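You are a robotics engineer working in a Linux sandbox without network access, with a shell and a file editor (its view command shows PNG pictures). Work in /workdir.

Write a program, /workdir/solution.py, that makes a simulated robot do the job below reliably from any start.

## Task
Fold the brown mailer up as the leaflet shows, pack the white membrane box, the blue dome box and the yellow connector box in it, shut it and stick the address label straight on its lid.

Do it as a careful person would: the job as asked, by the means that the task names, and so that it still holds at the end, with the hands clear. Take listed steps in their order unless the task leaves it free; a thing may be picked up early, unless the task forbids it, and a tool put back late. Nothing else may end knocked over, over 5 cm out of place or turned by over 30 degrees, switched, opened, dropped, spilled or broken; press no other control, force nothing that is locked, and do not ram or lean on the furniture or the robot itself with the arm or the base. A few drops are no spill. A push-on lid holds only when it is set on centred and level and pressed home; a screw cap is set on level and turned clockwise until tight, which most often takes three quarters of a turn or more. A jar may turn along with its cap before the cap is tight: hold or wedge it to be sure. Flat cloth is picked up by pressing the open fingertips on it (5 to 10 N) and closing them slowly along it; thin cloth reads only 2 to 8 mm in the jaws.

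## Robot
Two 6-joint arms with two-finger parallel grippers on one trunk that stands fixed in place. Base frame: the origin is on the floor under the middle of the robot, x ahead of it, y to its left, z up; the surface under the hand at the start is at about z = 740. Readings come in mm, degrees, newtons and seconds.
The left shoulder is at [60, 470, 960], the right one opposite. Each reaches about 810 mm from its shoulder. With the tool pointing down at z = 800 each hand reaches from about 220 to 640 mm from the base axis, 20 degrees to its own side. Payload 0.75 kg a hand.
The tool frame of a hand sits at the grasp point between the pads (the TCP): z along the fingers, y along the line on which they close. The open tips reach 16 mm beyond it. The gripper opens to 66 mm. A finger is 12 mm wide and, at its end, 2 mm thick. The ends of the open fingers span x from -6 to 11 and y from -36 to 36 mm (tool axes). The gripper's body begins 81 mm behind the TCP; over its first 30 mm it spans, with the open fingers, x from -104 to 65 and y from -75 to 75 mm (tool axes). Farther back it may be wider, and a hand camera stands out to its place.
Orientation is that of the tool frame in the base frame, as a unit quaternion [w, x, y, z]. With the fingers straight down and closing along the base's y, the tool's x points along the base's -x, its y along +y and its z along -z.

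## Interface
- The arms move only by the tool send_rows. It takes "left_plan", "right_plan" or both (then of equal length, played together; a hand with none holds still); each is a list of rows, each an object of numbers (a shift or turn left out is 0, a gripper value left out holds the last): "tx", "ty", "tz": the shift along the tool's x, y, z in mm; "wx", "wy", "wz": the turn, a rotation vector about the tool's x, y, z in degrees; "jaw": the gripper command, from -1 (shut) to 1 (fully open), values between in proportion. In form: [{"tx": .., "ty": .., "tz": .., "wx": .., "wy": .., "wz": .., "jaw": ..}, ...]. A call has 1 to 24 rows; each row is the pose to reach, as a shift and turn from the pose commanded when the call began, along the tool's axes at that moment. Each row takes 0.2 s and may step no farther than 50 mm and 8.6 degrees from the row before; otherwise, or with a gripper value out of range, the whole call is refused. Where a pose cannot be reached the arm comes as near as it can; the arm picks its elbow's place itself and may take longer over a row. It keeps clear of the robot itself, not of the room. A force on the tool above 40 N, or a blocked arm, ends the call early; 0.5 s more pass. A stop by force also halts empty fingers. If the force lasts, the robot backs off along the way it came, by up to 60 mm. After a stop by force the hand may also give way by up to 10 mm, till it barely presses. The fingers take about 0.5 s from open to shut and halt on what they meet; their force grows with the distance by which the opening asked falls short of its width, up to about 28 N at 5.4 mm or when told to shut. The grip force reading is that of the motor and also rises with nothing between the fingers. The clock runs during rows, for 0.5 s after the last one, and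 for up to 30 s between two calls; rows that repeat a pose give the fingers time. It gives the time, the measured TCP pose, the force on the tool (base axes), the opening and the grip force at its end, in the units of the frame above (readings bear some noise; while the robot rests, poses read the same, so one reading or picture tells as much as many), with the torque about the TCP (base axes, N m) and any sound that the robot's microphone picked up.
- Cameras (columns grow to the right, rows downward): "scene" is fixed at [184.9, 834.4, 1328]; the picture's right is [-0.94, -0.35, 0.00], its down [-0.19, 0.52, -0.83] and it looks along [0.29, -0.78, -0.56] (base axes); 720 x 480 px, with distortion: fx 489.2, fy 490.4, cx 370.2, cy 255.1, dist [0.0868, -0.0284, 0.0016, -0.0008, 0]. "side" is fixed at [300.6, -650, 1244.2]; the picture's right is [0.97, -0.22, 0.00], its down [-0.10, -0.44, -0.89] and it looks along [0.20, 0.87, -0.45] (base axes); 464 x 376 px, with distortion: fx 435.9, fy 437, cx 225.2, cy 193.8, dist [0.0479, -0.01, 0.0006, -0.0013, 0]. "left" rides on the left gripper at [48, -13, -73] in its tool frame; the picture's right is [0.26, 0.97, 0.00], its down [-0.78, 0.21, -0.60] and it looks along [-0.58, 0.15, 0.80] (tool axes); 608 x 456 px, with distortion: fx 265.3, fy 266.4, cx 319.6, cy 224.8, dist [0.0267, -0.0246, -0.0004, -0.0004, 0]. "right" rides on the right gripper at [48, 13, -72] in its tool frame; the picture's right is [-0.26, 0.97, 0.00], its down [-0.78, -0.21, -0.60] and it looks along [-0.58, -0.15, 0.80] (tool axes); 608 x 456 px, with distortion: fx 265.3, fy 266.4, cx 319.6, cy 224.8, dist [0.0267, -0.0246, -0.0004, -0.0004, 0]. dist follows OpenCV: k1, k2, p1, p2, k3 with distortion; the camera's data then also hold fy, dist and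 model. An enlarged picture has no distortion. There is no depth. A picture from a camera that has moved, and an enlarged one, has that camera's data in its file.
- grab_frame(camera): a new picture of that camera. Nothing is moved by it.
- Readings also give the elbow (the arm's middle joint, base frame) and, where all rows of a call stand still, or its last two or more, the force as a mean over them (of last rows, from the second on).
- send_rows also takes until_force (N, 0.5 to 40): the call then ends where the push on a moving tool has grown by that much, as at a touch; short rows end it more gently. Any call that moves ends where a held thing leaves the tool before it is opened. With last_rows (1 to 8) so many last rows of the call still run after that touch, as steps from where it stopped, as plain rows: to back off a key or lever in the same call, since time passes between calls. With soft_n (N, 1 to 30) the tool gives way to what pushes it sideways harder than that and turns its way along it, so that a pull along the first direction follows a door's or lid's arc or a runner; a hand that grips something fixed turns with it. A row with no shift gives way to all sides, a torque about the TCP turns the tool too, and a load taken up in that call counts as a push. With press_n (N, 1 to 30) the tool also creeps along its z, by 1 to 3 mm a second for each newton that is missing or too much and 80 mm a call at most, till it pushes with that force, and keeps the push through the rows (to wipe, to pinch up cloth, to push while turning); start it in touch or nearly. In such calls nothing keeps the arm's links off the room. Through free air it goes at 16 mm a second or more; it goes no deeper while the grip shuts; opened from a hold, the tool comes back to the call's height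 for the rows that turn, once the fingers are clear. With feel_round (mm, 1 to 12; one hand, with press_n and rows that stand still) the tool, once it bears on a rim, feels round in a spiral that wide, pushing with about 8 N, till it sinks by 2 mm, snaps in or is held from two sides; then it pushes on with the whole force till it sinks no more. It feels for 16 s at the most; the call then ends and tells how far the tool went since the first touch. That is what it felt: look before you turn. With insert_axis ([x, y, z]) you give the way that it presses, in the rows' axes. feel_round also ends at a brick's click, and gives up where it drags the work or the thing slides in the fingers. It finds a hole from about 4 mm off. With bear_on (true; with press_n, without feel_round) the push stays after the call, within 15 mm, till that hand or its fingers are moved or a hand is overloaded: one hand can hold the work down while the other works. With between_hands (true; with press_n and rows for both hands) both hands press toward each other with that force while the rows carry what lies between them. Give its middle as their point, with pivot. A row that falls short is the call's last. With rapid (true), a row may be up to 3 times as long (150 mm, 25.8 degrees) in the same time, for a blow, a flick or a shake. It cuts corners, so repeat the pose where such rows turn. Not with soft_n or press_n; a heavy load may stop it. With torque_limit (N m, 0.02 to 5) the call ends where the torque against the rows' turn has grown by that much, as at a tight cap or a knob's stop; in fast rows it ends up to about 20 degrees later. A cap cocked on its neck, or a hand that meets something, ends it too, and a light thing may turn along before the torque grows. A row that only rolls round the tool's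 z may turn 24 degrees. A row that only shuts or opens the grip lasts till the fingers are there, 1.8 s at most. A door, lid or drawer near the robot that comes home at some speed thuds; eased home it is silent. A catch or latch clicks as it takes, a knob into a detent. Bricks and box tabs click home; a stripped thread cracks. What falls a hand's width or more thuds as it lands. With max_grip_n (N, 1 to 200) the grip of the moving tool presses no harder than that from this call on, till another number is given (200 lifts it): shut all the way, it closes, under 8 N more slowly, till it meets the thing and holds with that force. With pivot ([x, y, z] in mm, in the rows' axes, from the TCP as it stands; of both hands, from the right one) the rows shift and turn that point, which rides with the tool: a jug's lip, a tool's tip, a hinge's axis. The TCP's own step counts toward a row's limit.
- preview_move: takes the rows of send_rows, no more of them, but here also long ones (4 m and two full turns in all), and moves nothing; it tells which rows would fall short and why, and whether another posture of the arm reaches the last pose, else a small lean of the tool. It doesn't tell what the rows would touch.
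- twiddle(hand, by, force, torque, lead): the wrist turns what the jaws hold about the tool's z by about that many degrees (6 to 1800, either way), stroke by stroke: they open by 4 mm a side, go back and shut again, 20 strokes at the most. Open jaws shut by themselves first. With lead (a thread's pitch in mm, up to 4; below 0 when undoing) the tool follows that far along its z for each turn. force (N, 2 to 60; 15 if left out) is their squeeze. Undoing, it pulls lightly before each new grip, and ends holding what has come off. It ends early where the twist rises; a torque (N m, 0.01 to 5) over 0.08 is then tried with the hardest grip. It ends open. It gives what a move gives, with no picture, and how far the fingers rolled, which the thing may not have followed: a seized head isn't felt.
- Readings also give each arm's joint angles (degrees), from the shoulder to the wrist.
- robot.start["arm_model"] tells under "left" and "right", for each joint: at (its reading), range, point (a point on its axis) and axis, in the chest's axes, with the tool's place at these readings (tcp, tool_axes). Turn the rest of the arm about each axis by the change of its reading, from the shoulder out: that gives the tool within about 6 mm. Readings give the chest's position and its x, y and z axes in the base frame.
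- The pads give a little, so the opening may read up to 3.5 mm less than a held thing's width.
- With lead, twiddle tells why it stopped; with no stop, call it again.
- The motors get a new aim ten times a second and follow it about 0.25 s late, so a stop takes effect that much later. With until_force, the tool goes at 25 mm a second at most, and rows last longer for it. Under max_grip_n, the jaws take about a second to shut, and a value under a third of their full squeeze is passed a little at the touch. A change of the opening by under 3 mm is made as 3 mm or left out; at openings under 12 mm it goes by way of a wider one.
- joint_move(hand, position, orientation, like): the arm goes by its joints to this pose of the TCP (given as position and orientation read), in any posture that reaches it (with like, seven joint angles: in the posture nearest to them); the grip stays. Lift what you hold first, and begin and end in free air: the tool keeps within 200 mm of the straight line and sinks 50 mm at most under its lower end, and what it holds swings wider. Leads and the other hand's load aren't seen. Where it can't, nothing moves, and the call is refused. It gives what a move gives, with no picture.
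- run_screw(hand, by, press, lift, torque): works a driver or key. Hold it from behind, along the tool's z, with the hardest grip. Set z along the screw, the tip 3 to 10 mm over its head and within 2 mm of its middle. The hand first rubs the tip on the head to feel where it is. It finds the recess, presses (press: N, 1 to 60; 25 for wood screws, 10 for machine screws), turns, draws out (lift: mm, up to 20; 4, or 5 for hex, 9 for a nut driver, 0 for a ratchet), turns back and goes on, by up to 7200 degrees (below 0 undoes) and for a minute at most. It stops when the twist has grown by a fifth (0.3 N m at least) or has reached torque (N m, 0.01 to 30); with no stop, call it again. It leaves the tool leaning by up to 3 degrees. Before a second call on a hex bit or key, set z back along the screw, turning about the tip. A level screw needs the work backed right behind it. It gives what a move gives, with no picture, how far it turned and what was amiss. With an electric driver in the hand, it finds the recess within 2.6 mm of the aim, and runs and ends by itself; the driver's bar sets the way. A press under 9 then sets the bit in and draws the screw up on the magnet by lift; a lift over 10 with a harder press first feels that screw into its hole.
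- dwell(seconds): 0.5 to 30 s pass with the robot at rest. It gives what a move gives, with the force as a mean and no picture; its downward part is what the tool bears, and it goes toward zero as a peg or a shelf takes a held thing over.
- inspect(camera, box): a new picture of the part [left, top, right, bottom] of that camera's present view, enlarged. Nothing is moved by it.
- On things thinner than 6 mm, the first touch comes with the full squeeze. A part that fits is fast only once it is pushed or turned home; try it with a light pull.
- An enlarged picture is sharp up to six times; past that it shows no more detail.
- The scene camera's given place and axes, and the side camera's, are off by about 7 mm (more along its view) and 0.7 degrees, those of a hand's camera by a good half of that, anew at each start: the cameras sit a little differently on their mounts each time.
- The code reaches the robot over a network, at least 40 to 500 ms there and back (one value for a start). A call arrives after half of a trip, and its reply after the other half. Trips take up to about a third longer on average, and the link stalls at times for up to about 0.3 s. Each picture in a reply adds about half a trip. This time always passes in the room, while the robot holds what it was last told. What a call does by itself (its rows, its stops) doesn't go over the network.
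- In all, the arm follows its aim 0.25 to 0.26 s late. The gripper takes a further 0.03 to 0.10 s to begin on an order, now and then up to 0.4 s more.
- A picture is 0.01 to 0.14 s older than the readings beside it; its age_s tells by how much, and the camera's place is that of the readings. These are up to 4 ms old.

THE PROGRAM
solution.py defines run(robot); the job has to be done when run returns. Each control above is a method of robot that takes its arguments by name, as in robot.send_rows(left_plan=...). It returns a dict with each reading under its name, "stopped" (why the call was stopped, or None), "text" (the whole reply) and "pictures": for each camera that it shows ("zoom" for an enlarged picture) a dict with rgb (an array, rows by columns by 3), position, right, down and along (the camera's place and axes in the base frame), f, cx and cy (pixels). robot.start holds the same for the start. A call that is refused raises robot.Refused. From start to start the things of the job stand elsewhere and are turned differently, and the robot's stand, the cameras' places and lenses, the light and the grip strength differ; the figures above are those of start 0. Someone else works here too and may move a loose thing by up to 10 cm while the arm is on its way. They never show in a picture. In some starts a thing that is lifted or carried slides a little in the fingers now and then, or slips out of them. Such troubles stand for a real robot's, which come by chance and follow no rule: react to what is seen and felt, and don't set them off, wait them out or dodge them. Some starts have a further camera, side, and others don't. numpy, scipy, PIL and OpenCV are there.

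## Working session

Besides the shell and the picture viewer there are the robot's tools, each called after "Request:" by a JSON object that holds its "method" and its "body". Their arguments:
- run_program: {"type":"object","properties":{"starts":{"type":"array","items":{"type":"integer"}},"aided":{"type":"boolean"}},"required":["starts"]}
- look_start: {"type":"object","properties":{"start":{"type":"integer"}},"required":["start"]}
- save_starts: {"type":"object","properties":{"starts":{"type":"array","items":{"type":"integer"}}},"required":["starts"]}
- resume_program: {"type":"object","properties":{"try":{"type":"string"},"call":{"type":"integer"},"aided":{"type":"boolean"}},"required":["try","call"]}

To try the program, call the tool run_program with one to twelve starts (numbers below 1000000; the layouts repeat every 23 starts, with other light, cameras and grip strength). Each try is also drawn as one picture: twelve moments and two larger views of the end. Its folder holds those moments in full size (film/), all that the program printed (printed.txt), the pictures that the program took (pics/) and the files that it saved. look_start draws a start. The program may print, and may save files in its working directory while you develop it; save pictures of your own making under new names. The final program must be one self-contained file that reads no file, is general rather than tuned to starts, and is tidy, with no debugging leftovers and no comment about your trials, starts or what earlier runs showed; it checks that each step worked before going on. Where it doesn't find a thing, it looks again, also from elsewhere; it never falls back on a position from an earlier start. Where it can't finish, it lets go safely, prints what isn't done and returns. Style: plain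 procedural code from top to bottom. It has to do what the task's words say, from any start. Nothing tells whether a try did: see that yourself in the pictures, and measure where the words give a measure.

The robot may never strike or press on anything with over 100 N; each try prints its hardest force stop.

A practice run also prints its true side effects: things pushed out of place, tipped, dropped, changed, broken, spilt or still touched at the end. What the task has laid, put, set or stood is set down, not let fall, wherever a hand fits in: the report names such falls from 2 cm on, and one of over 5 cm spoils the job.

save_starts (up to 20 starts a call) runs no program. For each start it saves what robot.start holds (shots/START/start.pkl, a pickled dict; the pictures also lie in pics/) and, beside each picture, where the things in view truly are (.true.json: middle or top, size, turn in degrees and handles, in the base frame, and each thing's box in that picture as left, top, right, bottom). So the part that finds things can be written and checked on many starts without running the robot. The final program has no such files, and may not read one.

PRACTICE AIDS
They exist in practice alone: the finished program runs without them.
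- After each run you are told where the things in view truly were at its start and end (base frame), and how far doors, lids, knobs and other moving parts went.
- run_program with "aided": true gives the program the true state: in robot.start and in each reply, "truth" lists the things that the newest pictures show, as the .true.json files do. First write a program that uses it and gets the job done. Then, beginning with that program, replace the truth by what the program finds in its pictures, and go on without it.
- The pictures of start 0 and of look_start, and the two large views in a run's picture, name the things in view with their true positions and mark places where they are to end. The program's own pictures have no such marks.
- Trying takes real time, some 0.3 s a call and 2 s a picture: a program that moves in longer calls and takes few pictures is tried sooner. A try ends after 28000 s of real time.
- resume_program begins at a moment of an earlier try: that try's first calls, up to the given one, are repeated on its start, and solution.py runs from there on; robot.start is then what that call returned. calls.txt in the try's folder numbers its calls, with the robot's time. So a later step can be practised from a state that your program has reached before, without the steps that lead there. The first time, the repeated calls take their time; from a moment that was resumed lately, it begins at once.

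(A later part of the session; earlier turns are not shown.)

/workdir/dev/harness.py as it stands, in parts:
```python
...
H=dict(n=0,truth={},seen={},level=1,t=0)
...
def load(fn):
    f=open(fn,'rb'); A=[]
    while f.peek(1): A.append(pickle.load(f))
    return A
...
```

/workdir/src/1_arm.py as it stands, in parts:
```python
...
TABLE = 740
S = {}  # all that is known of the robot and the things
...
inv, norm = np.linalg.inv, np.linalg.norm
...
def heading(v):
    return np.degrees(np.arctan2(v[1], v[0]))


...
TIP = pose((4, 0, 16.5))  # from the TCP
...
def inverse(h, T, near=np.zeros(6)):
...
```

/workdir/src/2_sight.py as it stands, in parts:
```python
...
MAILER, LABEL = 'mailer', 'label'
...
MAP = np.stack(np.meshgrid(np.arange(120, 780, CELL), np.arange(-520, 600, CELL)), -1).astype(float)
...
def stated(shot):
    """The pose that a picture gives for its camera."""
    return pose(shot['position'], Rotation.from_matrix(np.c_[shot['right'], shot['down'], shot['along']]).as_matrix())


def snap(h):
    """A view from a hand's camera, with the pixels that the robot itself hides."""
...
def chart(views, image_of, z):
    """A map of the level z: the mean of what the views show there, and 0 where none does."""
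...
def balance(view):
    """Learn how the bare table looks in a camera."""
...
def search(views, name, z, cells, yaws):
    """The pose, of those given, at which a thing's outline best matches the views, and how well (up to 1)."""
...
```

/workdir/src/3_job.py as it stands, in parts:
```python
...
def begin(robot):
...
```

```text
truly, at the end (base frame, mm): brown mailer middle [374.0, 100.0, 741.0], turned -79.0 degrees; white membrane box middle [368.0, 120.0, 751.0], turned -80.0 degrees; brown mailer inside top [378.0, 101.0, 743.0], turned -79.0 degrees; blue dome box middle [384.0, 93.0, 767.0], turned 11.0 degrees; yellow connector box middle [374.0, 144.0, 767.0], turned -168.0 degrees; address label middle [379.0, 76.0, 790.0], turned -78.0 degrees; brown mailer left wall top middle [356.0, 189.0, 791.0], turned to 85.0 degrees (shut 90.0, open 0.0); brown mailer left outer wall middle [356.0, 192.0, 766.0], turned to 89.4 degrees (shut 90.0, open 0.0); brown mailer left lid wing middle [358.0, 180.0, 771.0], turned to 91.7 degrees (shut 90.0, open 0.0); brown mailer left inner wall middle [357.0, 185.0, 767.0], turned to 94.1 degrees (shut 90.0, open 0.0); brown mailer left back ear middle [383.0, 194.0, 764.0], turned to 89.4 degrees (shut 90.0, open 0.0); brown mailer left front ear middle [329.0, 183.0, 765.0], turned to 89.4 degrees (shut 90.0, open 0.0); label feeder middle [487.0, -250.0, 777.0], turned -81.0 degrees; brown mailer lid middle [374.0, 100.0, 788.0], turned to 91.5 degrees (shut 90.0, open 0.0); brown mailer back wall middle [421.0, 110.0, 766.0], turned to 91.3 degrees (shut 90.0, open 0.0); brown mailer front wall middle [326.0, 91.0, 766.0], turned to 89.2 degrees (shut 90.0, open 0.0)
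truly, parts that move: brown mailer front wall turns from 90 (shut) to 0 (open) degrees: 0 at the start, 0 to 89.6 on the way, 89.2 at the end; brown mailer left front ear turns from 90 (shut) to 0 (open) degrees: -0 at the start, -0 to 154.8 on the way, 89.4 at the end; brown mailer left outer wall turns from 90 (shut) to 0 (open) degrees: -0 at the start, -0.2 to 90.5 on the way, 89.4 at the end; brown mailer left wall top turns from 90 (shut) to 0 (open) degrees: -0 at the start, -2.9 to 96.3 on the way, 85 at the end; brown mailer right front ear turns from 90 (shut) to 0 (open) degrees: -0 at the start, -0 to 159.9 on the way, 89.4 at the end; brown mailer left inner wall turns from 90 (shut) to 0 (open) degrees: 0 at the start, -0.2 to 109.8 on the way, 94.1 at the end; brown mailer back wall turns from 90 (shut) to 0 (open) degrees: -0 at the start, -0.3 to 160.2 on the way, 91.3 at the end; brown mailer left back ear turns from 90 (shut) to 0 (open) degrees: 0 at the start, -37.4 to 163.6 on the way, 89.4 at the end

start 75: the program ran to its end; ended at 950 s after 697 calls; force stops 1, the hardest at 43 N; side effects: none; picture: runs/114_start75/film.png
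truly, at the start (base frame, mm): brown mailer middle [505.0, -50.0, 741.0], turned 130.0 degrees; white membrane box middle [349.0, 314.0, 748.0], turned 61.0 degrees; brown mailer inside top [502.0, -52.0, 743.0], turned 130.0 degrees; blue dome box middle [346.0, 199.0, 748.0], turned 46.0 degrees; yellow connector box middle [452.0, 206.0, 748.0], turned 11.0 degrees; address label middle [396.0, -384.0, 815.0], turned -73.0 degrees; brown mailer right inner wall middle [394.0, 83.0, 741.0], turned to 0.0 degrees (shut 90.0, open 0.0); brown mailer right lid wing middle [330.0, -66.0, 741.0], turned to 0.0 degrees (shut 90.0, open 0.0); brown mailer right wall top middle [412.0, 62.0, 741.0], turned to 0.0 degrees (shut 90.0, open 0.0); brown mailer lid middle [394.0, -142.0, 741.0], turned to -0.0 degrees (shut 90.0, open 0.0); brown mailer right back ear middle [379.0, -10.0, 741.0], turned to 0.0 degrees (shut 90.0, open 0.0); brown mailer tuck flap middle [341.0, -185.0, 741.0], turned to -0.0 degrees (shut 90.0, open 0.0); brown mailer back wall middle [448.0, -97.0, 741.0], turned to -0.0 degrees (shut 90.0, open 0.0); brown mailer right outer wall middle [429.0, 41.0, 741.0], turned to -0.0 degrees (shut 90.0, open 0.0); brown mailer right front ear middle [489.0, 81.0, 741.0], turned to -0.0 degrees (shut 90.0, open 0.0); brown mailer left lid wing middle [457.0, -219.0, 741.0], turned to 0.0 degrees (shut 90.0, open 0.0)
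truly, at the end (base frame, mm): brown mailer middle [364.0, 107.0, 741.0], turned -79.0 degrees; white membrane box middle [359.0, 128.0, 751.0], turned 101.0 degrees; brown mailer inside top [368.0, 107.0, 743.0], turned -79.0 degrees; blue dome box middle [372.0, 100.0, 767.0], turned 11.0 degrees; yellow connector box middle [358.0, 151.0, 767.0], turned -169.0 degrees; address label middle [368.0, 84.0, 790.0], turned -78.0 degrees; brown mailer left wall top middle [346.0, 195.0, 791.0], turned to 81.6 degrees (shut 90.0, open 0.0); label feeder middle [454.0, -366.0, 777.0], turned -74.0 degrees; brown mailer left outer wall middle [346.0, 198.0, 766.0], turned to 89.5 degrees (shut 90.0, open 0.0); brown mailer left lid wing middle [349.0, 187.0, 771.0], turned to 91.5 degrees (shut 90.0, open 0.0); brown mailer left inner wall middle [347.0, 191.0, 768.0], turned to 97.5 degrees (shut 90.0, open 0.0); brown mailer left back ear middle [373.0, 200.0, 764.0], turned to 89.4 degrees (shut 90.0, open 0.0); brown mailer left front ear middle [319.0, 190.0, 765.0], turned to 89.4 degrees (shut 90.0, open 0.0); brown mailer lid middle [364.0, 107.0, 788.0], turned to 91.5 degrees (shut 90.0, open 0.0); brown mailer back wall middle [411.0, 116.0, 766.0], turned to 91.3 degrees (shut 90.0, open 0.0); brown mailer front wall middle [316.0, 97.0, 766.0], turned to 89.2 degrees (shut 90.0, open 0.0)
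truly, parts that move: brown mailer right inner wall turns from 90 (shut) to 0 (open) degrees: 0 at the start, -0.1 to 109.8 on the way, 99 at the end; brown mailer right lid wing turns from 90 (shut) to 0 (open) degrees: 0 at the start, 0 to 172 on the way, 92.1 at the end; brown mailer right wall top turns from 90 (shut) to 0 (open) degrees: 0 at the start, -2.6 to 93.4 on the way, 80 at the end; brown mailer lid turns from 90 (shut) to 0 (open) degrees: -0 at the start, -61.6 to 91.5 on the way, 91.5 at the end; brown mailer right back ear turns from 90 (shut) to 0 (open) degrees: 0 at the start, -69.9 to 165.3 on the way, 89.4 at the end; brown mailer tuck flap turns from 90 (shut) to 0 (open) degrees: -0 at the start, -20.9 to 119.6 on the way, 88 at the end; brown mailer back wall turns from 90 (shut) to 0 (open) degrees: -0 at the start, -0.1 to 159.9 on the way, 91.3 at the end; brown mailer right outer wall turns from 90 (shut) to 0 (open) degrees: -0 at the start, -0.2 to 90.5 on the way, 89.5 at the end

start 76: the program ran to its end; ended at 847 s after 667 calls; force stops 0; side effects: none; picture: runs/114_start76/film.png
truly, at the start (base frame, mm): brown mailer middle [404.0, -86.0, 741.0], turned -70.0 degrees; white membrane box middle [642.0, 214.0, 748.0], turned 91.0 degrees; brown mailer inside top [408.0, -84.0, 743.0], turned -70.0 degrees; blue dome box middle [410.0, 156.0, 748.0], turned 128.0 degrees; yellow connector box middle [365.0, 283.0, 748.0], turned 138.0 degrees; address label middle [298.0, -356.0, 815.0], turned -114.0 degrees; brown mailer left inner wall middle [345.0, 77.0, 741.0], turned to 0.0 degrees (shut 90.0, open 0.0); brown mailer left wall top middle [354.0, 51.0, 741.0], turned to 0.0 degrees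 (shut 90.0, open 0.0); brown mailer left back ear middle [434.0, 43.0, 741.0], turned to 0.0 degrees (shut 90.0, open 0.0); brown mailer left outer wall middle [364.0, 25.0, 741.0], turned to -0.0 degrees (shut 90.0, open 0.0); brown mailer left lid wing middle [506.0, 58.0, 741.0], turned to 0.0 degrees (shut 90.0, open 0.0); brown mailer left front ear middle [299.0, -6.0, 741.0], turned to -0.0 degrees (shut 90.0, open 0.0); brown mailer front wall middle [336.0, -111.0, 741.0], turned to 0.0 degrees (shut 90.0, open 0.0); brown mailer back wall middle [473.0, -60.0, 741.0], turned to -0.0 degrees (shut 90.0, open 0.0); brown mailer right front ear middle [375.0, -214.0, 741.0], turned to -0.0 degrees (shut 90.0, open 0.0); brown mailer lid middle [540.0, -36.0, 741.0], turned to -0.0 degrees (shut 90.0, open 0.0)
truly, at the end (base frame, mm): brown mailer middle [367.0, 104.0, 741.0], turned -77.0 degrees; white membrane box middle [363.0, 120.0, 751.0], turned 102.0 degrees; brown mailer inside top [371.0, 105.0, 743.0], turned -77.0 degrees; blue dome box middle [371.0, 97.0, 767.0], turned 12.0 degrees; yellow connector box middle [363.0, 146.0, 767.0], turned 12.0 degrees; address label middle [364.0, 86.0, 790.0], turned -79.0 degrees; label feeder middle [354.0, -381.0, 777.0], turned -114.0 degrees; brown mailer left wall top middle [347.0, 192.0, 791.0], turned to 79.5 degrees (shut 90.0, open 0.0); brown mailer left outer wall middle [346.0, 195.0, 766.0], turned to 89.5 degrees (shut 90.0, open 0.0); brown mailer left lid wing middle [349.0, 184.0, 771.0], turned to 90.9 degrees (shut 90.0, open 0.0); brown mailer left inner wall middle [348.0, 188.0, 768.0], turned to 99.5 degrees (shut 90.0, open 0.0); brown mailer left back ear middle [373.0, 198.0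, 764.0], turned to 89.4 degrees (shut 90.0, open 0.0); brown mailer left front ear middle [319.0, 186.0, 765.0], turned to 89.4 degrees (shut 90.0, open 0.0); brown mailer lid middle [367.0, 104.0, 788.0], turned to 91.5 degrees (shut 90.0, open 0.0); brown mailer back wall middle [413.0, 115.0, 766.0], turned to 91.3 degrees (shut 90.0, open 0.0); brown mailer front wall middle [319.0, 93.0, 766.0], turned to 89.2 degrees (shut 90.0, open 0.0)
truly, parts that move: brown mailer left inner wall turns from 90 (shut) to 0 (open) degrees: 0 at the start, -0.2 to 110.5 on the way, 99.5 at the end; brown mailer left wall top turns from 90 (shut) to 0 (open) degrees: 0 at the start, -2.5 to 95.9 on the way, 79.5 at the end; brown mailer left back ear turns from 90 (shut) to 0 (open) degrees: 0 at the start, -37 to 162.6 on the way, 89.4 at the end; brown mailer left outer wall turns from 90 (shut) to 0 (open) degrees: -0 at the start, -0.2 to 90.5 on the way, 89.5 at the end; brown mailer left lid wing turns from 90 (shut) to 0 (open) degrees: 0 at the start, 0 to 172 on the way, 90.9 at the end; brown mailer left front ear turns from 90 (shut) to 0 (open) degrees: -0 at the start, -0 to 154.8 on the way, 89.4 at the end; brown mailer front wall turns from 90 (shut) to 0 (open) degrees: 0 at the start, 0 to 90 on the way, 89.2 at the end; brown mailer back wall turns from 90 (shut) to 0 (open) degrees: -0 at the start, -0.3 to 160.1 on the way, 91.3 at the end

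start 77: the program ran to its end; ended at 966 s after 715 calls; force stops 3, the hardest at 40 N; side effects: none; picture: runs/114_start77/film.png
truly, at the start (base frame, mm): brown mailer middle [361.0, 104.0, 741.0], turned -113.0 degrees; white membrane box middle [523.0, 271.0, 748.0], turned 93.0 degrees; brown mailer inside top [364.0, 103.0, 743.0], turned -113.0 degrees; blue dome box middle [382.0, 392.0, 748.0], turned 98.0 degrees; yellow connector box middle [232.0, 252.0, 748.0], turned -128.0 degrees; address label middle [423.0, -205.0, 815.0], turned -67.0 degrees; brown mailer right outer wall middle [315.0, -4.0, 741.0], turned to -0.0 degrees (shut 90.0, open 0.0); brown mailer right wall top middle [304.0, -30.0, 741.0], turned to 0.0 degrees (shut 90.0, open 0.0); brown mailer right front ear middle [252.0, 30.0, 741.0], turned to -0.0 degrees (shut 90.0, open 0.0); brown mailer right inner wall middle [294.0, -55.0, 741.0], turned to 0.0 degrees (shut 90.0, open 0.0); brown mailer right back ear middle [384.0, -25.0, 741.0], turned to 0.0 degrees (shut 90.0, open 0.0); brown mailer front wall middle [293.0, 133.0, 741.0], turned to 0.0 degrees (shut 90.0, open 0.0); brown mailer back wall middle [428.0, 76.0, 741.0], turned to -0.0 degrees (shut 90.0, open 0.0); brown mailer right lid wing middle [456.0, -43.0, 741.0], turned to 0.0 degrees (shut 90.0, open 0.0); brown mailer lid middle [494.0, 49.0, 741.0], turned to -0.0 degrees (shut 90.0, open 0.0); label feeder middle [480.0, -181.0, 777.0], turned -67.0 degrees
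truly, at the end (base frame, mm): brown mailer middle [362.0, 102.0, 741.0], turned -77.0 degrees; white membrane box middle [357.0, 122.0, 751.0], turned 103.0 degrees; brown mailer inside top [366.0, 102.0, 743.0], turned -77.0 degrees; blue dome box middle [372.0, 97.0, 767.0], turned 13.0 degrees; yellow connector box middle [356.0, 146.0, 767.0], turned -167.0 degrees; address label middle [367.0, 80.0, 790.0], turned -77.0 degrees; brown mailer left wall top middle [342.0, 189.0, 791.0], turned to 88.5 degrees (shut 90.0, open 0.0); brown mailer left outer wall middle [341.0, 193.0, 766.0], turned to 89.4 degrees (shut 90.0, open 0.0); brown mailer left lid wing middle [344.0, 181.0, 771.0], turned to 91.8 degrees (shut 90.0, open 0.0); brown mailer left inner wall middle [343.0, 186.0, 767.0], turned to 90.7 degrees (shut 90.0, open 0.0); brown mailer left back ear middle [368.0, 196.0, 764.0], turned to 89.4 degrees (shut 90.0, open 0.0); brown mailer left front ear middle [314.0, 183.0, 765.0], turned to 89.4 degrees (shut 90.0, open 0.0); label feeder middle [478.0, -181.0, 777.0], turned -66.0 degrees; brown mailer lid middle [363.0, 102.0, 788.0], turned to 91.5 degrees (shut 90.0, open 0.0); brown mailer back wall middle [409.0, 113.0, 766.0], turned to 91.3 degrees (shut 90.0, open 0.0); brown mailer front wall middle [315.0, 90.0, 766.0], turned to 89.2 degrees (shut 90.0, open 0.0)
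truly, parts that move: brown mailer right outer wall turns from 90 (shut) to 0 (open) degrees: -0 at the start, -0.2 to 90.5 on the way, 89.4 at the end; brown mailer right wall top turns from 90 (shut) to 0 (open) degrees: 0 at the start, -3.2 to 94.9 on the way, 87.9 at the end; brown mailer right front ear turns from 90 (shut) to 0 (open) degrees: -0 at the start, -0 to 159.4 on the way, 89.4 at the end; brown mailer right inner wall turns from 90 (shut) to 0 (open) degrees: 0 at the start, -0.2 to 111.1 on the way, 91.2 at the end; brown mailer right back ear turns from 90 (shut) to 0 (open) degrees: 0 at the start, -70.7 to 160.4 on the way, 89.4 at the end; brown mailer front wall turns from 90 (shut) to 0 (open) degrees: 0 at the start, 0 to 89.7 on the way, 89.2 at the end; brown mailer back wall turns from 90 (shut) to 0 (open) degrees: -0 at the start, -0.7 to 160.2 on the way, 91.3 at the end; brown mailer right lid wing turns from 90 (shut) to 0 (open) degrees: 0 at the start, 0 to 172 on the way, 91.6 at the end

start 78: the program ran to its end; ended at 1003 s after 673 calls; force stops 1, the hardest at 40 N; side effects: none; picture: runs/114_start78/film.png
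truly, at the start (base frame, mm): brown mailer middle [452.0, -23.0, 741.0], turned 65.0 degrees; white membrane box middle [603.0, 128.0, 748.0], turned 100.0 degrees; brown mailer inside top [448.0, -21.0, 743.0], turned 65.0 degrees; blue dome box middle [431.0, 232.0, 748.0], turned -153.0 degrees; yellow connector box middle [329.0, 284.0, 748.0], turned 141.0 degrees; address label middle [377.0, -387.0, 815.0], turned -103.0 degrees; brown mailer right lid wing middle [361.0, 128.0, 741.0], turned to 0.0 degrees (shut 90.0, open 0.0); brown mailer tuck flap middle [259.0, 66.0, 741.0], turned to -0.0 degrees (shut 90.0, open 0.0); brown mailer lid middle [320.0, 38.0, 741.0], turned to -0.0 degrees (shut 90.0, open 0.0); brown mailer right back ear middle [433.0, 108.0, 741.0], turned to 0.0 degrees (shut 90.0, open 0.0); brown mailer left lid wing middle [278.0, -52.0, 741.0], turned to 0.0 degrees (shut 90.0, open 0.0); brown mailer back wall middle [385.0, 8.0, 741.0], turned to -0.0 degrees (shut 90.0, open 0.0); brown mailer left back ear middle [341.0, -93.0, 741.0], turned to 0.0 degrees (shut 90.0, open 0.0); brown mailer right outer wall middle [501.0, 85.0, 741.0], turned to -0.0 degrees (shut 90.0, open 0.0); brown mailer right wall top middle [512.0, 110.0, 741.0], turned to 0.0 degrees (shut 90.0, open 0.0); brown mailer left outer wall middle [403.0, -130.0, 741.0], turned to -0.0 degrees (shut 90.0, open 0.0)
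truly, at the end (base frame, mm): brown mailer middle [368.0, 103.0, 741.0], turned -80.0 degrees; white membrane box middle [365.0, 124.0, 751.0], turned 100.0 degrees; brown mailer inside top [372.0, 104.0, 743.0], turned -80.0 degrees; blue dome box middle [375.0, 98.0, 767.0], turned 10.0 degrees; yellow connector box middle [365.0, 148.0, 767.0], turned 11.0 degrees; address label middle [370.0, 80.0, 790.0], turned -79.0 degrees; brown mailer left wall top middle [352.0, 192.0, 791.0], turned to 86.9 degrees (shut 90.0, open 0.0); label feeder middle [436.0, -401.0, 777.0], turned -103.0 degrees; brown mailer left outer wall middle [351.0, 195.0, 766.0], turned to 89.4 degrees (shut 90.0, open 0.0); brown mailer left lid wing middle [354.0, 184.0, 771.0], turned to 90.3 degrees (shut 90.0, open 0.0); brown mailer left inner wall middle [352.0, 188.0, 767.0], turned to 92.3 degrees (shut 90.0, open 0.0); brown mailer left back ear middle [378.0, 197.0, 764.0], turned to 89.4 degrees (shut 90.0, open 0.0); brown mailer left front ear middle [324.0, 187.0, 765.0], turned to 89.4 degrees (shut 90.0, open 0.0); brown mailer lid middle [368.0, 104.0, 788.0], turned to 91.5 degrees (shut 90.0, open 0.0); brown mailer back wall middle [415.0, 112.0, 766.0], turned to 91.3 degrees (shut 90.0, open 0.0); brown mailer front wall middle [320.0, 95.0, 766.0], turned to 89.2 degrees (shut 90.0, open 0.0)
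truly, parts that move: brown mailer right lid wing turns from 90 (shut) to 0 (open) degrees: 0 at the start, 0 to 172 on the way, 92.2 at the end; brown mailer tuck flap turns from 90 (shut) to 0 (open) degrees: -0 at the start, -20.8 to 121.6 on the way, 88 at the end; brown mailer lid turns from 90 (shut) to 0 (open) degrees: -0 at the start, -60.9 to 91.5 on the way, 91.5 at the end; brown mailer right back ear turns from 90 (shut) to 0 (open) degrees: 0 at the start, -68.4 to 164 on the way, 89.4 at the end; brown mailer left lid wing turns from 90 (shut) to 0 (open) degrees: 0 at the start, -0.2 to 172 on the way, 90.3 at the end; brown mailer back wall turns from 90 (shut) to 0 (open) degrees: -0 at the start, -0.1 to 159.4 on the way, 91.3 at the end; brown mailer left back ear turns from 90 (shut) to 0 (open) degrees: 0 at the start, -35.8 to 163.4 on the way, 89.4 at the end; brown mailer right outer wall turns from 90 (shut) to 0 (open) degrees: -0 at the start, -0.2 to 90.5 on the way, 89.5 at the end

start 79: the program ran to its end; ended at 1149 s after 811 calls; force stops 3, the hardest at 40 N; side effects: none; picture: runs/114_start79/film.png
truly, at the start (base frame, mm): brown mailer middle [407.0, -28.0, 741.0], turned -122.0 degrees; white membrane box middle [457.0, 358.0, 748.0], turned -105.0 degrees; brown mailer inside top [411.0, -30.0, 743.0], turned -122.0 degrees; blue dome box middle [618.0, 72.0, 748.0], turned -87.0 degrees; yellow connector box middle [386.0, 196.0, 748.0], turned 92.0 degrees; address label middle [361.0, -313.0, 815.0], turned -105.0 degrees; brown mailer right outer wall middle [345.0, -128.0, 741.0], turned to -0.0 degrees (shut 90.0, open 0.0); brown mailer right wall top middle [330.0, -151.0,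 741.0], turned to 0.0 degrees (shut 90.0, open 0.0); brown mailer right inner wall middle [316.0, -174.0, 741.0], turned to 0.0 degrees (shut 90.0, open 0.0); brown mailer right front ear middle [288.0, -84.0, 741.0], turned to -0.0 degrees (shut 90.0, open 0.0); brown mailer right back ear middle [410.0, -159.0, 741.0], turned to 0.0 degrees (shut 90.0, open 0.0); brown mailer left front ear middle [405.0, 104.0, 741.0], turned to -0.0 degrees (shut 90.0, open 0.0); brown mailer front wall middle [346.0, 11.0, 741.0], turned to 0.0 degrees (shut 90.0, open 0.0); brown mailer back wall middle [470.0, -66.0, 741.0], turned to -0.0 degrees (shut 90.0, open 0.0); brown mailer right lid wing middle [478.0, -189.0, 741.0], turned to 0.0 degrees (shut 90.0, open 0.0); brown mailer left outer wall middle [470.0, 72.0, 741.0], turned to -0.0 degrees (shut 90.0, open 0.0)
truly, at the end (base frame, mm): brown mailer middle [365.0, 107.0, 741.0], turned -79.0 degrees; white membrane box middle [367.0, 113.0, 751.0], turned -78.0 degrees; brown mailer inside top [369.0, 107.0, 743.0], turned -79.0 degrees; blue dome box middle [371.0, 98.0, 767.0], turned -170.0 degrees; yellow connector box middle [362.0, 149.0, 767.0], turned 11.0 degrees; address label middle [366.0, 86.0, 790.0], turned -78.0 degrees; label feeder middle [420.0, -328.0, 777.0], turned -105.0 degrees; brown mailer left wall top middle [348.0, 195.0, 791.0], turned to 80.8 degrees (shut 90.0, open 0.0); brown mailer left outer wall middle [347.0, 198.0, 766.0], turned to 89.5 degrees (shut 90.0, open 0.0); brown mailer left lid wing middle [350.0, 187.0, 771.0], turned to 90.3 degrees (shut 90.0, open 0.0); brown mailer left inner wall middle [349.0, 191.0, 768.0], turned to 98.2 degrees (shut 90.0, open 0.0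); brown mailer left back ear middle [375.0, 200.0, 764.0], turned to 89.4 degrees (shut 90.0, open 0.0); brown mailer left front ear middle [320.0, 190.0, 765.0], turned to 89.4 degrees (shut 90.0, open 0.0); brown mailer lid middle [366.0, 107.0, 788.0], turned to 91.5 degrees (shut 90.0, open 0.0); brown mailer back wall middle [412.0, 116.0, 766.0], turned to 91.3 degrees (shut 90.0, open 0.0); brown mailer front wall middle [317.0, 97.0, 766.0], turned to 89.2 degrees (shut 90.0, open 0.0)
truly, parts that move: brown mailer right outer wall turns from 90 (shut) to 0 (open) degrees: -0 at the start, -4 to 90.5 on the way, 89.4 at the end; brown mailer right wall top turns from 90 (shut) to 0 (open) degrees: 0 at the start, -4.8 to 95.3 on the way, 83.8 at the end; brown mailer right inner wall turns from 90 (shut) to 0 (open) degrees: 0 at the start, -0.2 to 111.6 on the way, 95.3 at the end; brown mailer right front ear turns from 90 (shut) to 0 (open) degrees: -0 at the start, -0 to 152.1 on the way, 89.4 at the end; brown mailer right back ear turns from 90 (shut) to 0 (open) degrees: 0 at the start, -70.6 to 168.5 on the way, 89.4 at the end; brown mailer left front ear turns from 90 (shut) to 0 (open) degrees: -0 at the start, -0.5 to 158.1 on the way, 89.4 at the end; brown mailer front wall turns from 90 (shut) to 0 (open) degrees: 0 at the start, 0 to 100 on the way, 89.2 at the end; brown mailer back wall turns from 90 (shut) to 0 (open) degrees: -0 at the start, -0.2 to 160.1 on the way, 91.3 at the end

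start 80: the program ran to its end; ended at 1096 s after 740 calls; force stops 0; side effects: none; picture: runs/114_start80/film.png
truly, at the start (base frame, mm): brown mailer middle [421.0, 10.0, 741.0], turned -59.0 degrees; white membrane box middle [359.0, 336.0, 748.0], turned -84.0 degrees; brown mailer inside top [424.0, 12.0, 743.0], turned -59.0 degrees; blue dome box middle [440.0, 219.0, 748.0], turned 169.0 degrees; yellow connector box middle [545.0, 273.0, 748.0], turned 69.0 degrees; address label middle [587.0, -211.0, 815.0], turned -129.0 degrees; brown mailer left inner wall middle [333.0, 159.0, 741.0], turned to 0.0 degrees (shut 90.0, open 0.0); brown mailer left wall top middle [347.0, 136.0, 741.0], turned to -0.0 degrees (shut 90.0, open 0.0); brown mailer left back ear middle [426.0, 142.0, 741.0], turned to 0.0 degrees (shut 90.0, open 0.0); brown mailer left outer wall middle [361.0, 112.0, 741.0], turned to -0.0 degrees (shut 90.0, open 0.0); brown mailer left lid wing middle [495.0, 169.0, 741.0], turned to 0.0 degrees (shut 90.0, open 0.0); brown mailer front wall middle [358.0, -27.0, 741.0], turned to 0.0 degrees (shut 90.0, open 0.0); brown mailer left front ear middle [303.0, 69.0, 741.0], turned to -0.0 degrees (shut 90.0, open 0.0); brown mailer right front ear middle [415.0, -122.0, 741.0], turned to -0.0 degrees (shut 90.0, open 0.0); brown mailer back wall middle [484.0, 47.0, 741.0], turned to -0.0 degrees (shut 90.0, open 0.0); brown mailer lid middle [545.0, 84.0, 741.0], turned to -0.0 degrees (shut 90.0, open 0.0)
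truly, at the end (base frame, mm): brown mailer middle [371.0, 102.0, 741.0], turned -78.0 degrees; white membrane box middle [371.0, 110.0, 751.0], turned -79.0 degrees; brown mailer inside top [375.0, 103.0, 743.0], turned -78.0 degrees; blue dome box middle [381.0, 93.0, 767.0], turned -168.0 degrees; yellow connector box middle [366.0, 143.0, 767.0], turned 12.0 degrees; address label middle [374.0, 81.0, 790.0], turned -78.0 degrees; brown mailer left wall top middle [352.0, 190.0, 791.0], turned to 82.4 degrees (shut 90.0, open 0.0); brown mailer left outer wall middle [351.0, 193.0, 766.0], turned to 89.5 degrees (shut 90.0, open 0.0); brown mailer left lid wing middle [354.0, 181.0, 771.0], turned to 93.5 degrees (shut 90.0, open 0.0); brown mailer left inner wall middle [352.0, 186.0, 768.0], turned to 96.7 degrees (shut 90.0, open 0.0); brown mailer left back ear middle [378.0, 196.0, 764.0], turned to 89.4 degrees (shut 90.0, open 0.0); brown mailer left front ear middle [324.0, 184.0, 765.0], turned to 89.4 degrees (shut 90.0, open 0.0); brown mailer lid middle [371.0, 102.0, 788.0], turned to 91.5 degrees (shut 90.0, open 0.0); brown mailer back wall middle [418.0, 112.0, 766.0], turned to 91.3 degrees (shut 90.0, open 0.0); brown mailer front wall middle [323.0, 92.0, 766.0], turned to 89.2 degrees (shut 90.0, open 0.0); brown mailer tuck flap middle [326.0, 92.0, 765.0], turned to 88.0 degrees (shut 90.0, open 0.0)
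truly, parts that move: brown mailer left inner wall turns from 90 (shut) to 0 (open) degrees: 0 at the start, -0.2 to 111.2 on the way, 96.7 at the end; brown mailer left wall top turns from 90 (shut) to 0 (open) degrees: -0 at the start, -2.6 to 94.6 on the way, 82.4 at the end; brown mailer left back ear turns from 90 (shut) to 0 (open) degrees: 0 at the start, -37.5 to 162.4 on the way, 89.4 at the end; brown mailer left outer wall turns from 90 (shut) to 0 (open) degrees: -0 at the start, -0.2 to 90.5 on the way, 89.5 at the end; brown mailer left lid wing turns from 90 (shut) to 0 (open) degrees: 0 at the start, -0.9 to 172 on the way, 93.5 at the end; brown mailer front wall turns from 90 (shut) to 0 (open) degrees: 0 at the start, 0 to 89.7 on the way, 89.2 at the end; brown mailer left front ear turns from 90 (shut) to 0 (open) degrees: -0 at the start, -0 to 158.6 on the way, 89.4 at the end; brown mailer right front ear turns from 90 (shut) to 0 (open) degrees: -0 at the start, -0 to 160.5 on the way, 89.4 at the end
```

```bash
cd /workdir; ls runs/114_start69 runs/114_start72; ls runs/114_start69/pics | head -20; head -12 runs/114_start69/calls.txt | cut -c1-250; cat runs/114_start69/pics/$(ls runs/114_start69/pics | grep json | sed -n 6p)
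```

```text
runs/114_start69:
calls.txt
film
film.png
pics
printed.txt
solution.py

runs/114_start72:
calls.txt
film
film.png
pics
printed.txt
solution.py
000_left.json
000_left.png
000_right.json
000_right.png
000_scene.json
000_scene.png
000_side.json
000_side.png
005_left.json
005_left.png
006_right.json
006_right.png
010_left.json
010_left.png
011_right.json
011_right.png
014_left.json
014_left.png
015_right.json
015_right.png
1 0.8 s joint_move
2 1.8 s send_rows
3 2.6 s joint_move
4 4.5 s send_rows
5 4.6 s grab_frame
6 4.7 s grab_frame
7 6.4 s send_rows
8 7.8 s send_rows
9 7.8 s grab_frame
10 8.0 s grab_frame
11 9.4 s send_rows
12 11.0 s send_rows
{"position": [369.4, -298.3, 1141.6], "right": [0.2579, 0.9661, 0.0016], "down": [0.7715, -0.2071, 0.6016], "along": [0.5816, -0.154, -0.7988], "f": 265.3, "cx": 319.6, "cy": 224.8, "fy": 266.4, "dist": [0.0267, -0.0246, -0.0004, -0.0004, 0], "model": "radial", "age_s": 0.018}
```

View /workdir/runs/114_start72/film.png

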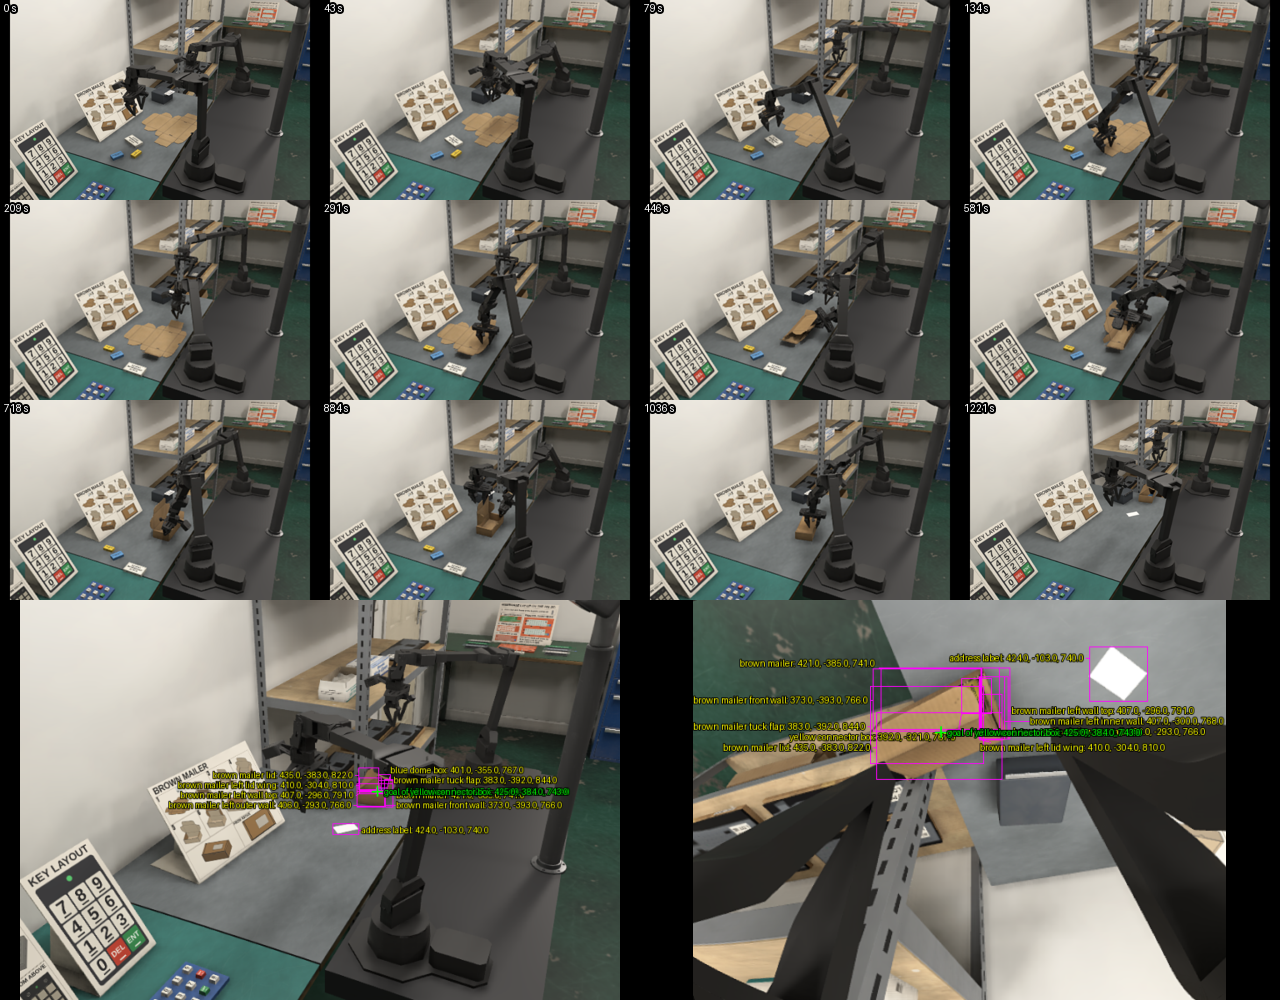

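```bash
cd /workdir; awk '$2>1025' runs/114_start72/calls.txt | cut -c1-120 | sed 's/ s / /;s/send_rows/s/;s/grab_frame/G/' | tr '\n' ';'; echo; ls runs/114_start72/pics/*.png | tail -32 | xargs -n1 basename | tr '\n' ' '; cat > dev/pics.py <<'EOF'
import sys,glob,cv2,numpy as np
d=sys.argv[1]; w=int(sys.argv[2]); ims=[]
for n in sys.argv[3:]:
    f=sorted(glob.glob(f'/workdir/runs/{d}/pics/{int(n):03d}_*.png'))[0]; i=cv2.imread(f); i=cv2.resize(i,(w,w*3//4),interpolation=cv2.INTER_AREA)
    cv2.putText(i,f.split('/')[-1][:-4],(3,14),0,.5,(0,255,255),1); ims.append(i)
c=1380//w; ims+=[ims[0]*0]*(-len(ims)%c)
cv2.imwrite('/workdir/tmp/a.png',np.vstack([np.hstack(ims[i:i+c]) for i in range(0,len(ims),c)]))
EOF
```

```text
635 1025.2 s;636 1027.3 s;637 1028.8 s;638 1030.5 s;639 1032.2 s;640 1036.2 dwell;641 1037.5 s;642 1038.8 s;643 1040.6 s;644 1041.0 G;645 1041.6 G;646 1045.1 s;647 1047.1 s;648 1047.5 G;649 1049.7 s;650 1051.6 s;651 1052.1 preview_move;652 1053.5 s;653 1055.0 s;654 1057.4 s;655 1059.1 s;656 1061.5 s;657 1062.8 s;658 1065.3 s;659 1067.2 s;660 1067.7 G;661 1068.3 G;662 1069.9 s;663 1070.3 G;664 1072.6 s;665 1075.3 s;666 1077.0 s;667 1078.6 s;668 1079.9 s;669 1081.6 s;670 1082.7 s;671 1084.2 s;672 1085.8 s;673 1087.5 s;674 1089.4 s;675 1090.6 s;676 1092.1 s;677 1093.7 s;678 1095.5 s;679 1096.6 joint_move;680 1099.0 s;681 1100.9 s;682 1103.0 s;683 1103.5 G;684 1104.1 G;685 1117.0 s;686 1118.4 s;687 1118.8 G;688 1119.5 G;689 1132.6 s;690 1134.1 s;691 1134.5 G;692 1135.2 G;693 1147.9 s;694 1149.5 s;695 1151.0 s;696 1152.1 s;697 1153.7 s;698 1154.9 s;699 1156.4 s;700 1157.9 s;701 1159.1 s;702 1161.0 s;703 1163.0 s;704 1164.9 s;705 1165.3 G;706 1165.9 G;707 1179.1 s;708 1180.6 s;709 1181.0 G;710 1181.6 G;711 1193.4 s;712 1194.9 s;713 1195.4 G;714 1196.0 G;715 1207.1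 s;716 1208.6 s;717 1210.2 s;718 1211.4 s;719 1213.0 s;720 1214.2 s;721 1215.7 s;722 1217.3 s;723 1218.5 s;724 1220.5 s;
638_left.png 644_left.png 645_right.png 651_left.png 652_right.png 654_left.png 660_left.png 661_right.png 668_left.png 669_right.png 672_left.png 673_right.png 680_left.png 681_right.png 704_left.png 705_right.png 708_right.png 720_left.png 721_right.png 723_left.png 744_left.png 745_right.png 748_left.png 749_right.png 752_left.png 753_right.png 767_left.png 768_right.png 771_left.png 772_right.png 775_left.png 776_right.png 
```

```bash
cd /workdir; python3 dev/pics.py 114_start72 456 704 708 720 721 723 745; ls runs/114_start72/film
```

```text
00_0s.png
01_43s.png
02_79s.png
03_134s.png
04_209s.png
05_291s.png
06_446s.png
07_581s.png
08_718s.png
09_884s.png
10_1036s.png
11_1221s.png
```

View /workdir/tmp/a.png

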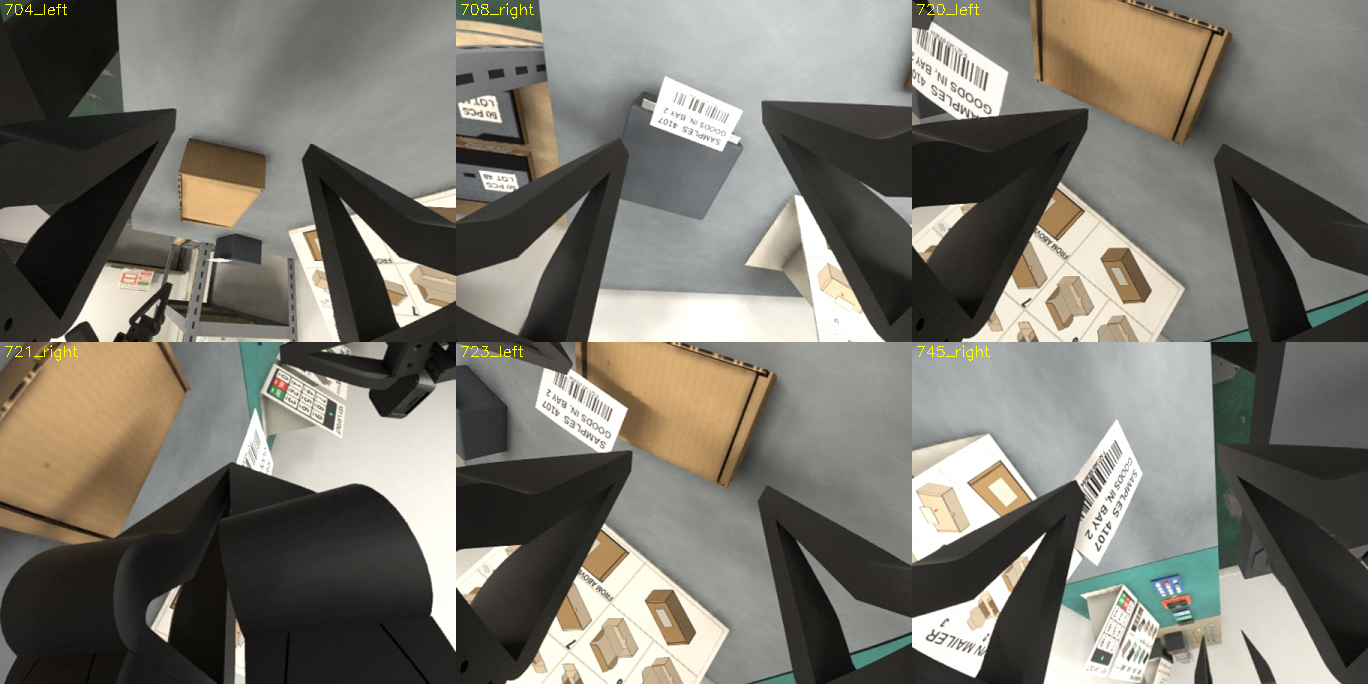

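Request:
{"method": "save_starts", "body": {"starts": [69,72]}}

```text
shots/69: start.pkl, pics/000_scene.true.json, pics/000_right.true.json, pics/000_left.true.json, pics/000_side.true.json
shots/72: start.pkl, pics/000_scene.true.json, pics/000_right.true.json, pics/000_left.true.json, pics/000_side.true.json
```

```bash
cd /workdir; python3 dev/pics.py 114_start69 456 5 6 10 11 14 15; awk '{print $NF}' runs/114_start69/calls.txt | sed 's/send_rows/s/;s/grab_frame/G/;s/joint_move/J/' | tr -d '\n'
```

```text
JsJsGGssGGssGGssGGssGGssGGssGGssGGssGGssGGssGGssGGssssssssssssGGssGGssGGssGGssGGssGGssGGssGGssGGssGGssGGssGGssssssssssssGGssGGssGGssGGssGGssGGssGGssGGssGGssGGssGGssGGssssssssss
```

View /workdir/tmp/a.png

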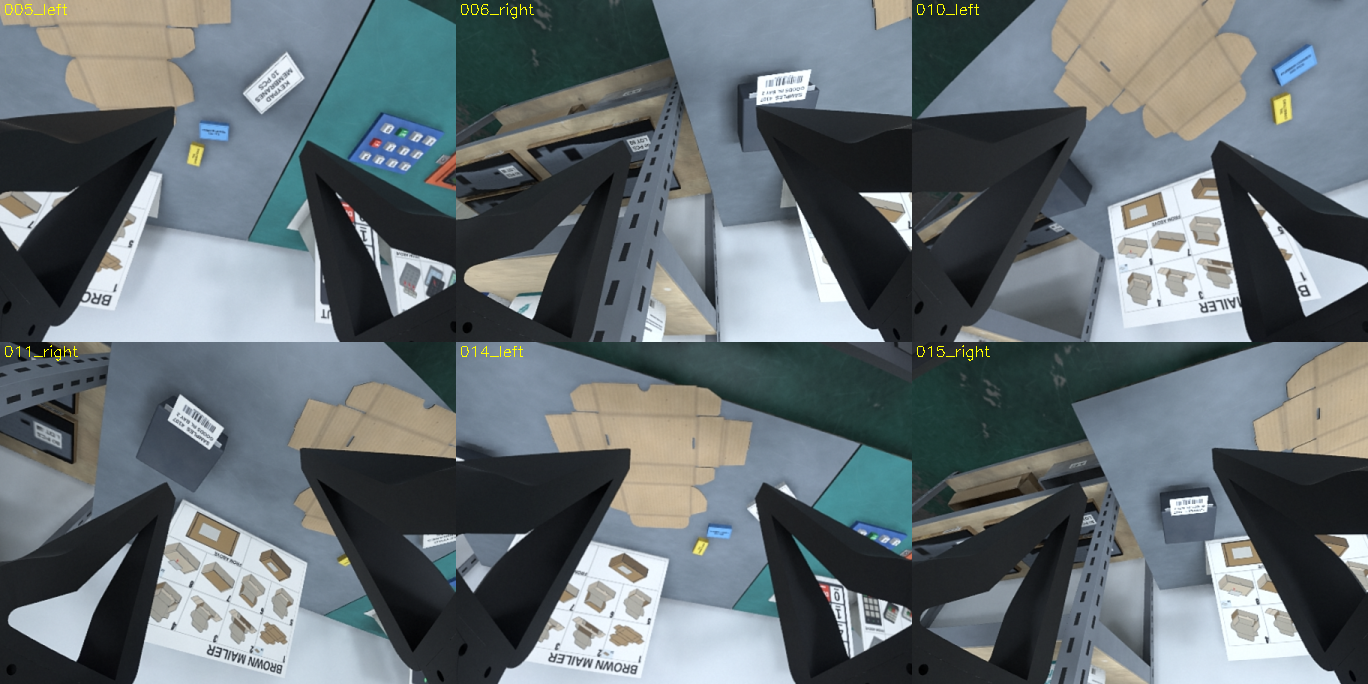

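```bash
cd /workdir; cat > dev/offline.py <<'EOF'
"views from the pictures of an unaided run"
import glob,json
from harness import *
H['out']=sys.stdout
class Pics:
    Refused=OSError
    def __init__(s,d):
        s.d='/workdir/runs/'+d; s.start=pickle.load(open('/workdir/shots/%s/start.pkl'%d.split('start')[1],'rb'))
        s.F=[f for f in sorted(glob.glob(s.d+'/pics/*.png')) if '/000_' not in f]; begin(s); S['reply']=dict(s.start)
    def place(s,f):
        h=f[:-4].split('_')[-1]; shot=json.load(open(f[:-3]+'json')); T=stated(shot)@inv(S['camera'][h]); C=T@inv(TIP)
        x,y,z,w=Rotation.from_matrix(C[:3,:3]).as_quat(); S['reply'].update({h+'_position':C[:3,3],h+'_orientation':(w,x,y,z),h+'_joint angles':np.insert(inverse(h,T),2,0)}); return h,shot
    def view(s,i):
        if isinstance(i,str): i=[k for k,f in enumerate(s.F) if '/'+i in f.split('pics')[1]][0]
        h,shot=s.place(s.F[i]); s.shot={**shot,'rgb':cv2.imread(s.F[i])[:,:,::-1]}; return snap(h)
    def grab_frame(s,camera): return {'pictures':{camera:s.shot}}
EOF
cat > tmp/t.py <<'EOF'
from offline import *
P=Pics('114_start69'); V=[P.view(i) for i in range(6)]
for v in V[-2:]:
    balance(v); sh=np.dstack([chart([v], lambda v: v['log'][..., k].copy(), TABLE) for k in range(3)]); sh=sh[(abs(MAP - (450, 0)) < (160, 420)).all(-1)]; sh=sh[sh.min(1)>3.9]
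    print(v['hand'],np.exp(S['grey'][v['hand']])-10,len(sh),np.histogram(sh[:,0]-sh[:,2],np.arange(-.5,.61,.1))[0])
T,s=search(V,MAILER,TABLE,True,range(0,360,6)); print(T[:3,3],heading(T[:,0]),s)
EOF
dev/py /workdir/tmp/t.py
```

```text
left [165.3 152.0 152.5] 7876 [  23   32 3235  138   84  100  166 3900    0    0    0]
right [122.5 138.8 150.2] 7360 [   0  104 5037  291  357   80  250 1241    0    0    0]
[372.0 100.0 740.0] -66.00000000000003 0.15615031123161316
```

Request:
{"method": "save_starts", "body": {"starts": [1000,1001,1002,1003,1004,1005,1006,1007,1008,1009,1010,1011,1012,1013,1014,1015,1016,1017,1018,1019]}}

```text
shots/1000: start.pkl, pics/000_scene.true.json, pics/000_right.true.json, pics/000_left.true.json, pics/000_side.true.json
shots/1001: start.pkl, pics/000_scene.true.json, pics/000_right.true.json, pics/000_left.true.json, pics/000_side.true.json
shots/1002: start.pkl, pics/000_scene.true.json, pics/000_right.true.json, pics/000_left.true.json, pics/000_side.true.json
shots/1003: start.pkl, pics/000_scene.true.json, pics/000_right.true.json, pics/000_left.true.json, pics/000_side.true.json
shots/1004: start.pkl, pics/000_scene.true.json, pics/000_right.true.json, pics/000_left.true.json, pics/000_side.true.json
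shots/1005: start.pkl, pics/000_scene.true.json, pics/000_right.true.json, pics/000_left.true.json, pics/000_side.true.json
shots/1006: start.pkl, pics/000_scene.true.json, pics/000_right.true.json, pics/000_left.true.json, pics/000_side.true.json
shots/1007: start.pkl, pics/000_scene.true.json, pics/000_right.true.json, pics/000_left.true.json, pics/000_side.true.json
shots/1008: start.pkl, pics/000_scene.true.json, pics/000_right.true.json, pics/000_left.true.json, pics/000_side.true.json
shots/1009: start.pkl, pics/000_scene.true.json, pics/000_right.true.json, pics/000_left.true.json, pics/000_side.true.json
shots/1010: start.pkl, pics/000_scene.true.json, pics/000_right.true.json, pics/000_left.true.json, pics/000_side.true.json
shots/1011: start.pkl, pics/000_scene.true.json, pics/000_right.true.json, pics/000_left.true.json, pics/000_side.true.json
shots/1012: start.pkl, pics/000_scene.true.json, pics/000_right.true.json, pics/000_left.true.json, pics/000_side.true.json
shots/1013: start.pkl, pics/000_scene.true.json, pics/000_right.true.json, pics/000_left.true.json, pics/000_side.true.json
shots/1014: start.pkl, pics/000_scene.true.json, pics/000_right.true.json, pics/000_left.true.json, pics/000_side.true.json
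shots/1015: start.pkl, pics/000_scene.true.json, pics/000_right.true.json, pics/000_left.true.json, pics/000_side.true.json
shots/1016: start.pkl, pics/000_scene.true.json, pics/000_right.true.json, pics/000_left.true.json, pics/000_side.true.json
shots/1017: start.pkl, pics/000_scene.true.json, pics/000_right.true.json, pics/000_left.true.json, pics/000_side.true.json
shots/1018: start.pkl, pics/000_scene.true.json, pics/000_right.true.json, pics/000_left.true.json, pics/000_side.true.json
shots/1019: start.pkl, pics/000_scene.true.json, pics/000_right.true.json, pics/000_left.true.json, pics/000_side.true.json
```

Request:
{"method": "save_starts", "body": {"starts": [1020,1021,1022,1023,1024,1025,1026,1027,1028,1029,1030,1031,1032,1033,1034,1035,1036,1037,1038,1039]}}

```text
shots/1020: start.pkl, pics/000_scene.true.json, pics/000_right.true.json, pics/000_left.true.json, pics/000_side.true.json
shots/1021: start.pkl, pics/000_scene.true.json, pics/000_right.true.json, pics/000_left.true.json, pics/000_side.true.json
shots/1022: start.pkl, pics/000_scene.true.json, pics/000_right.true.json, pics/000_left.true.json, pics/000_side.true.json
shots/1023: start.pkl, pics/000_scene.true.json, pics/000_right.true.json, pics/000_left.true.json, pics/000_side.true.json
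shots/1024: start.pkl, pics/000_scene.true.json, pics/000_right.true.json, pics/000_left.true.json, pics/000_side.true.json
shots/1025: start.pkl, pics/000_scene.true.json, pics/000_right.true.json, pics/000_left.true.json, pics/000_side.true.json
shots/1026: start.pkl, pics/000_scene.true.json, pics/000_right.true.json, pics/000_left.true.json, pics/000_side.true.json
shots/1027: start.pkl, pics/000_scene.true.json, pics/000_right.true.json, pics/000_left.true.json, pics/000_side.true.json
shots/1028: start.pkl, pics/000_scene.true.json, pics/000_right.true.json, pics/000_left.true.json, pics/000_side.true.json
shots/1029: start.pkl, pics/000_scene.true.json, pics/000_right.true.json, pics/000_left.true.json, pics/000_side.true.json
shots/1030: start.pkl, pics/000_scene.true.json, pics/000_right.true.json, pics/000_left.true.json, pics/000_side.true.json
shots/1031: start.pkl, pics/000_scene.true.json, pics/000_right.true.json, pics/000_left.true.json, pics/000_side.true.json
shots/1032: start.pkl, pics/000_scene.true.json, pics/000_right.true.json, pics/000_left.true.json, pics/000_side.true.json
shots/1033: start.pkl, pics/000_scene.true.json, pics/000_right.true.json, pics/000_left.true.json, pics/000_side.true.json
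shots/1034: start.pkl, pics/000_scene.true.json, pics/000_right.true.json, pics/000_left.true.json, pics/000_side.true.json
shots/1035: start.pkl, pics/000_scene.true.json, pics/000_right.true.json, pics/000_left.true.json, pics/000_side.true.json
shots/1036: start.pkl, pics/000_scene.true.json, pics/000_right.true.json, pics/000_left.true.json, pics/000_side.true.json
shots/1037: start.pkl, pics/000_scene.true.json, pics/000_right.true.json, pics/000_left.true.json, pics/000_side.true.json
shots/1038: start.pkl, pics/000_scene.true.json, pics/000_right.true.json, pics/000_left.true.json, pics/000_side.true.json
shots/1039: start.pkl, pics/000_scene.true.json, pics/000_right.true.json, pics/000_left.true.json, pics/000_side.true.json
```

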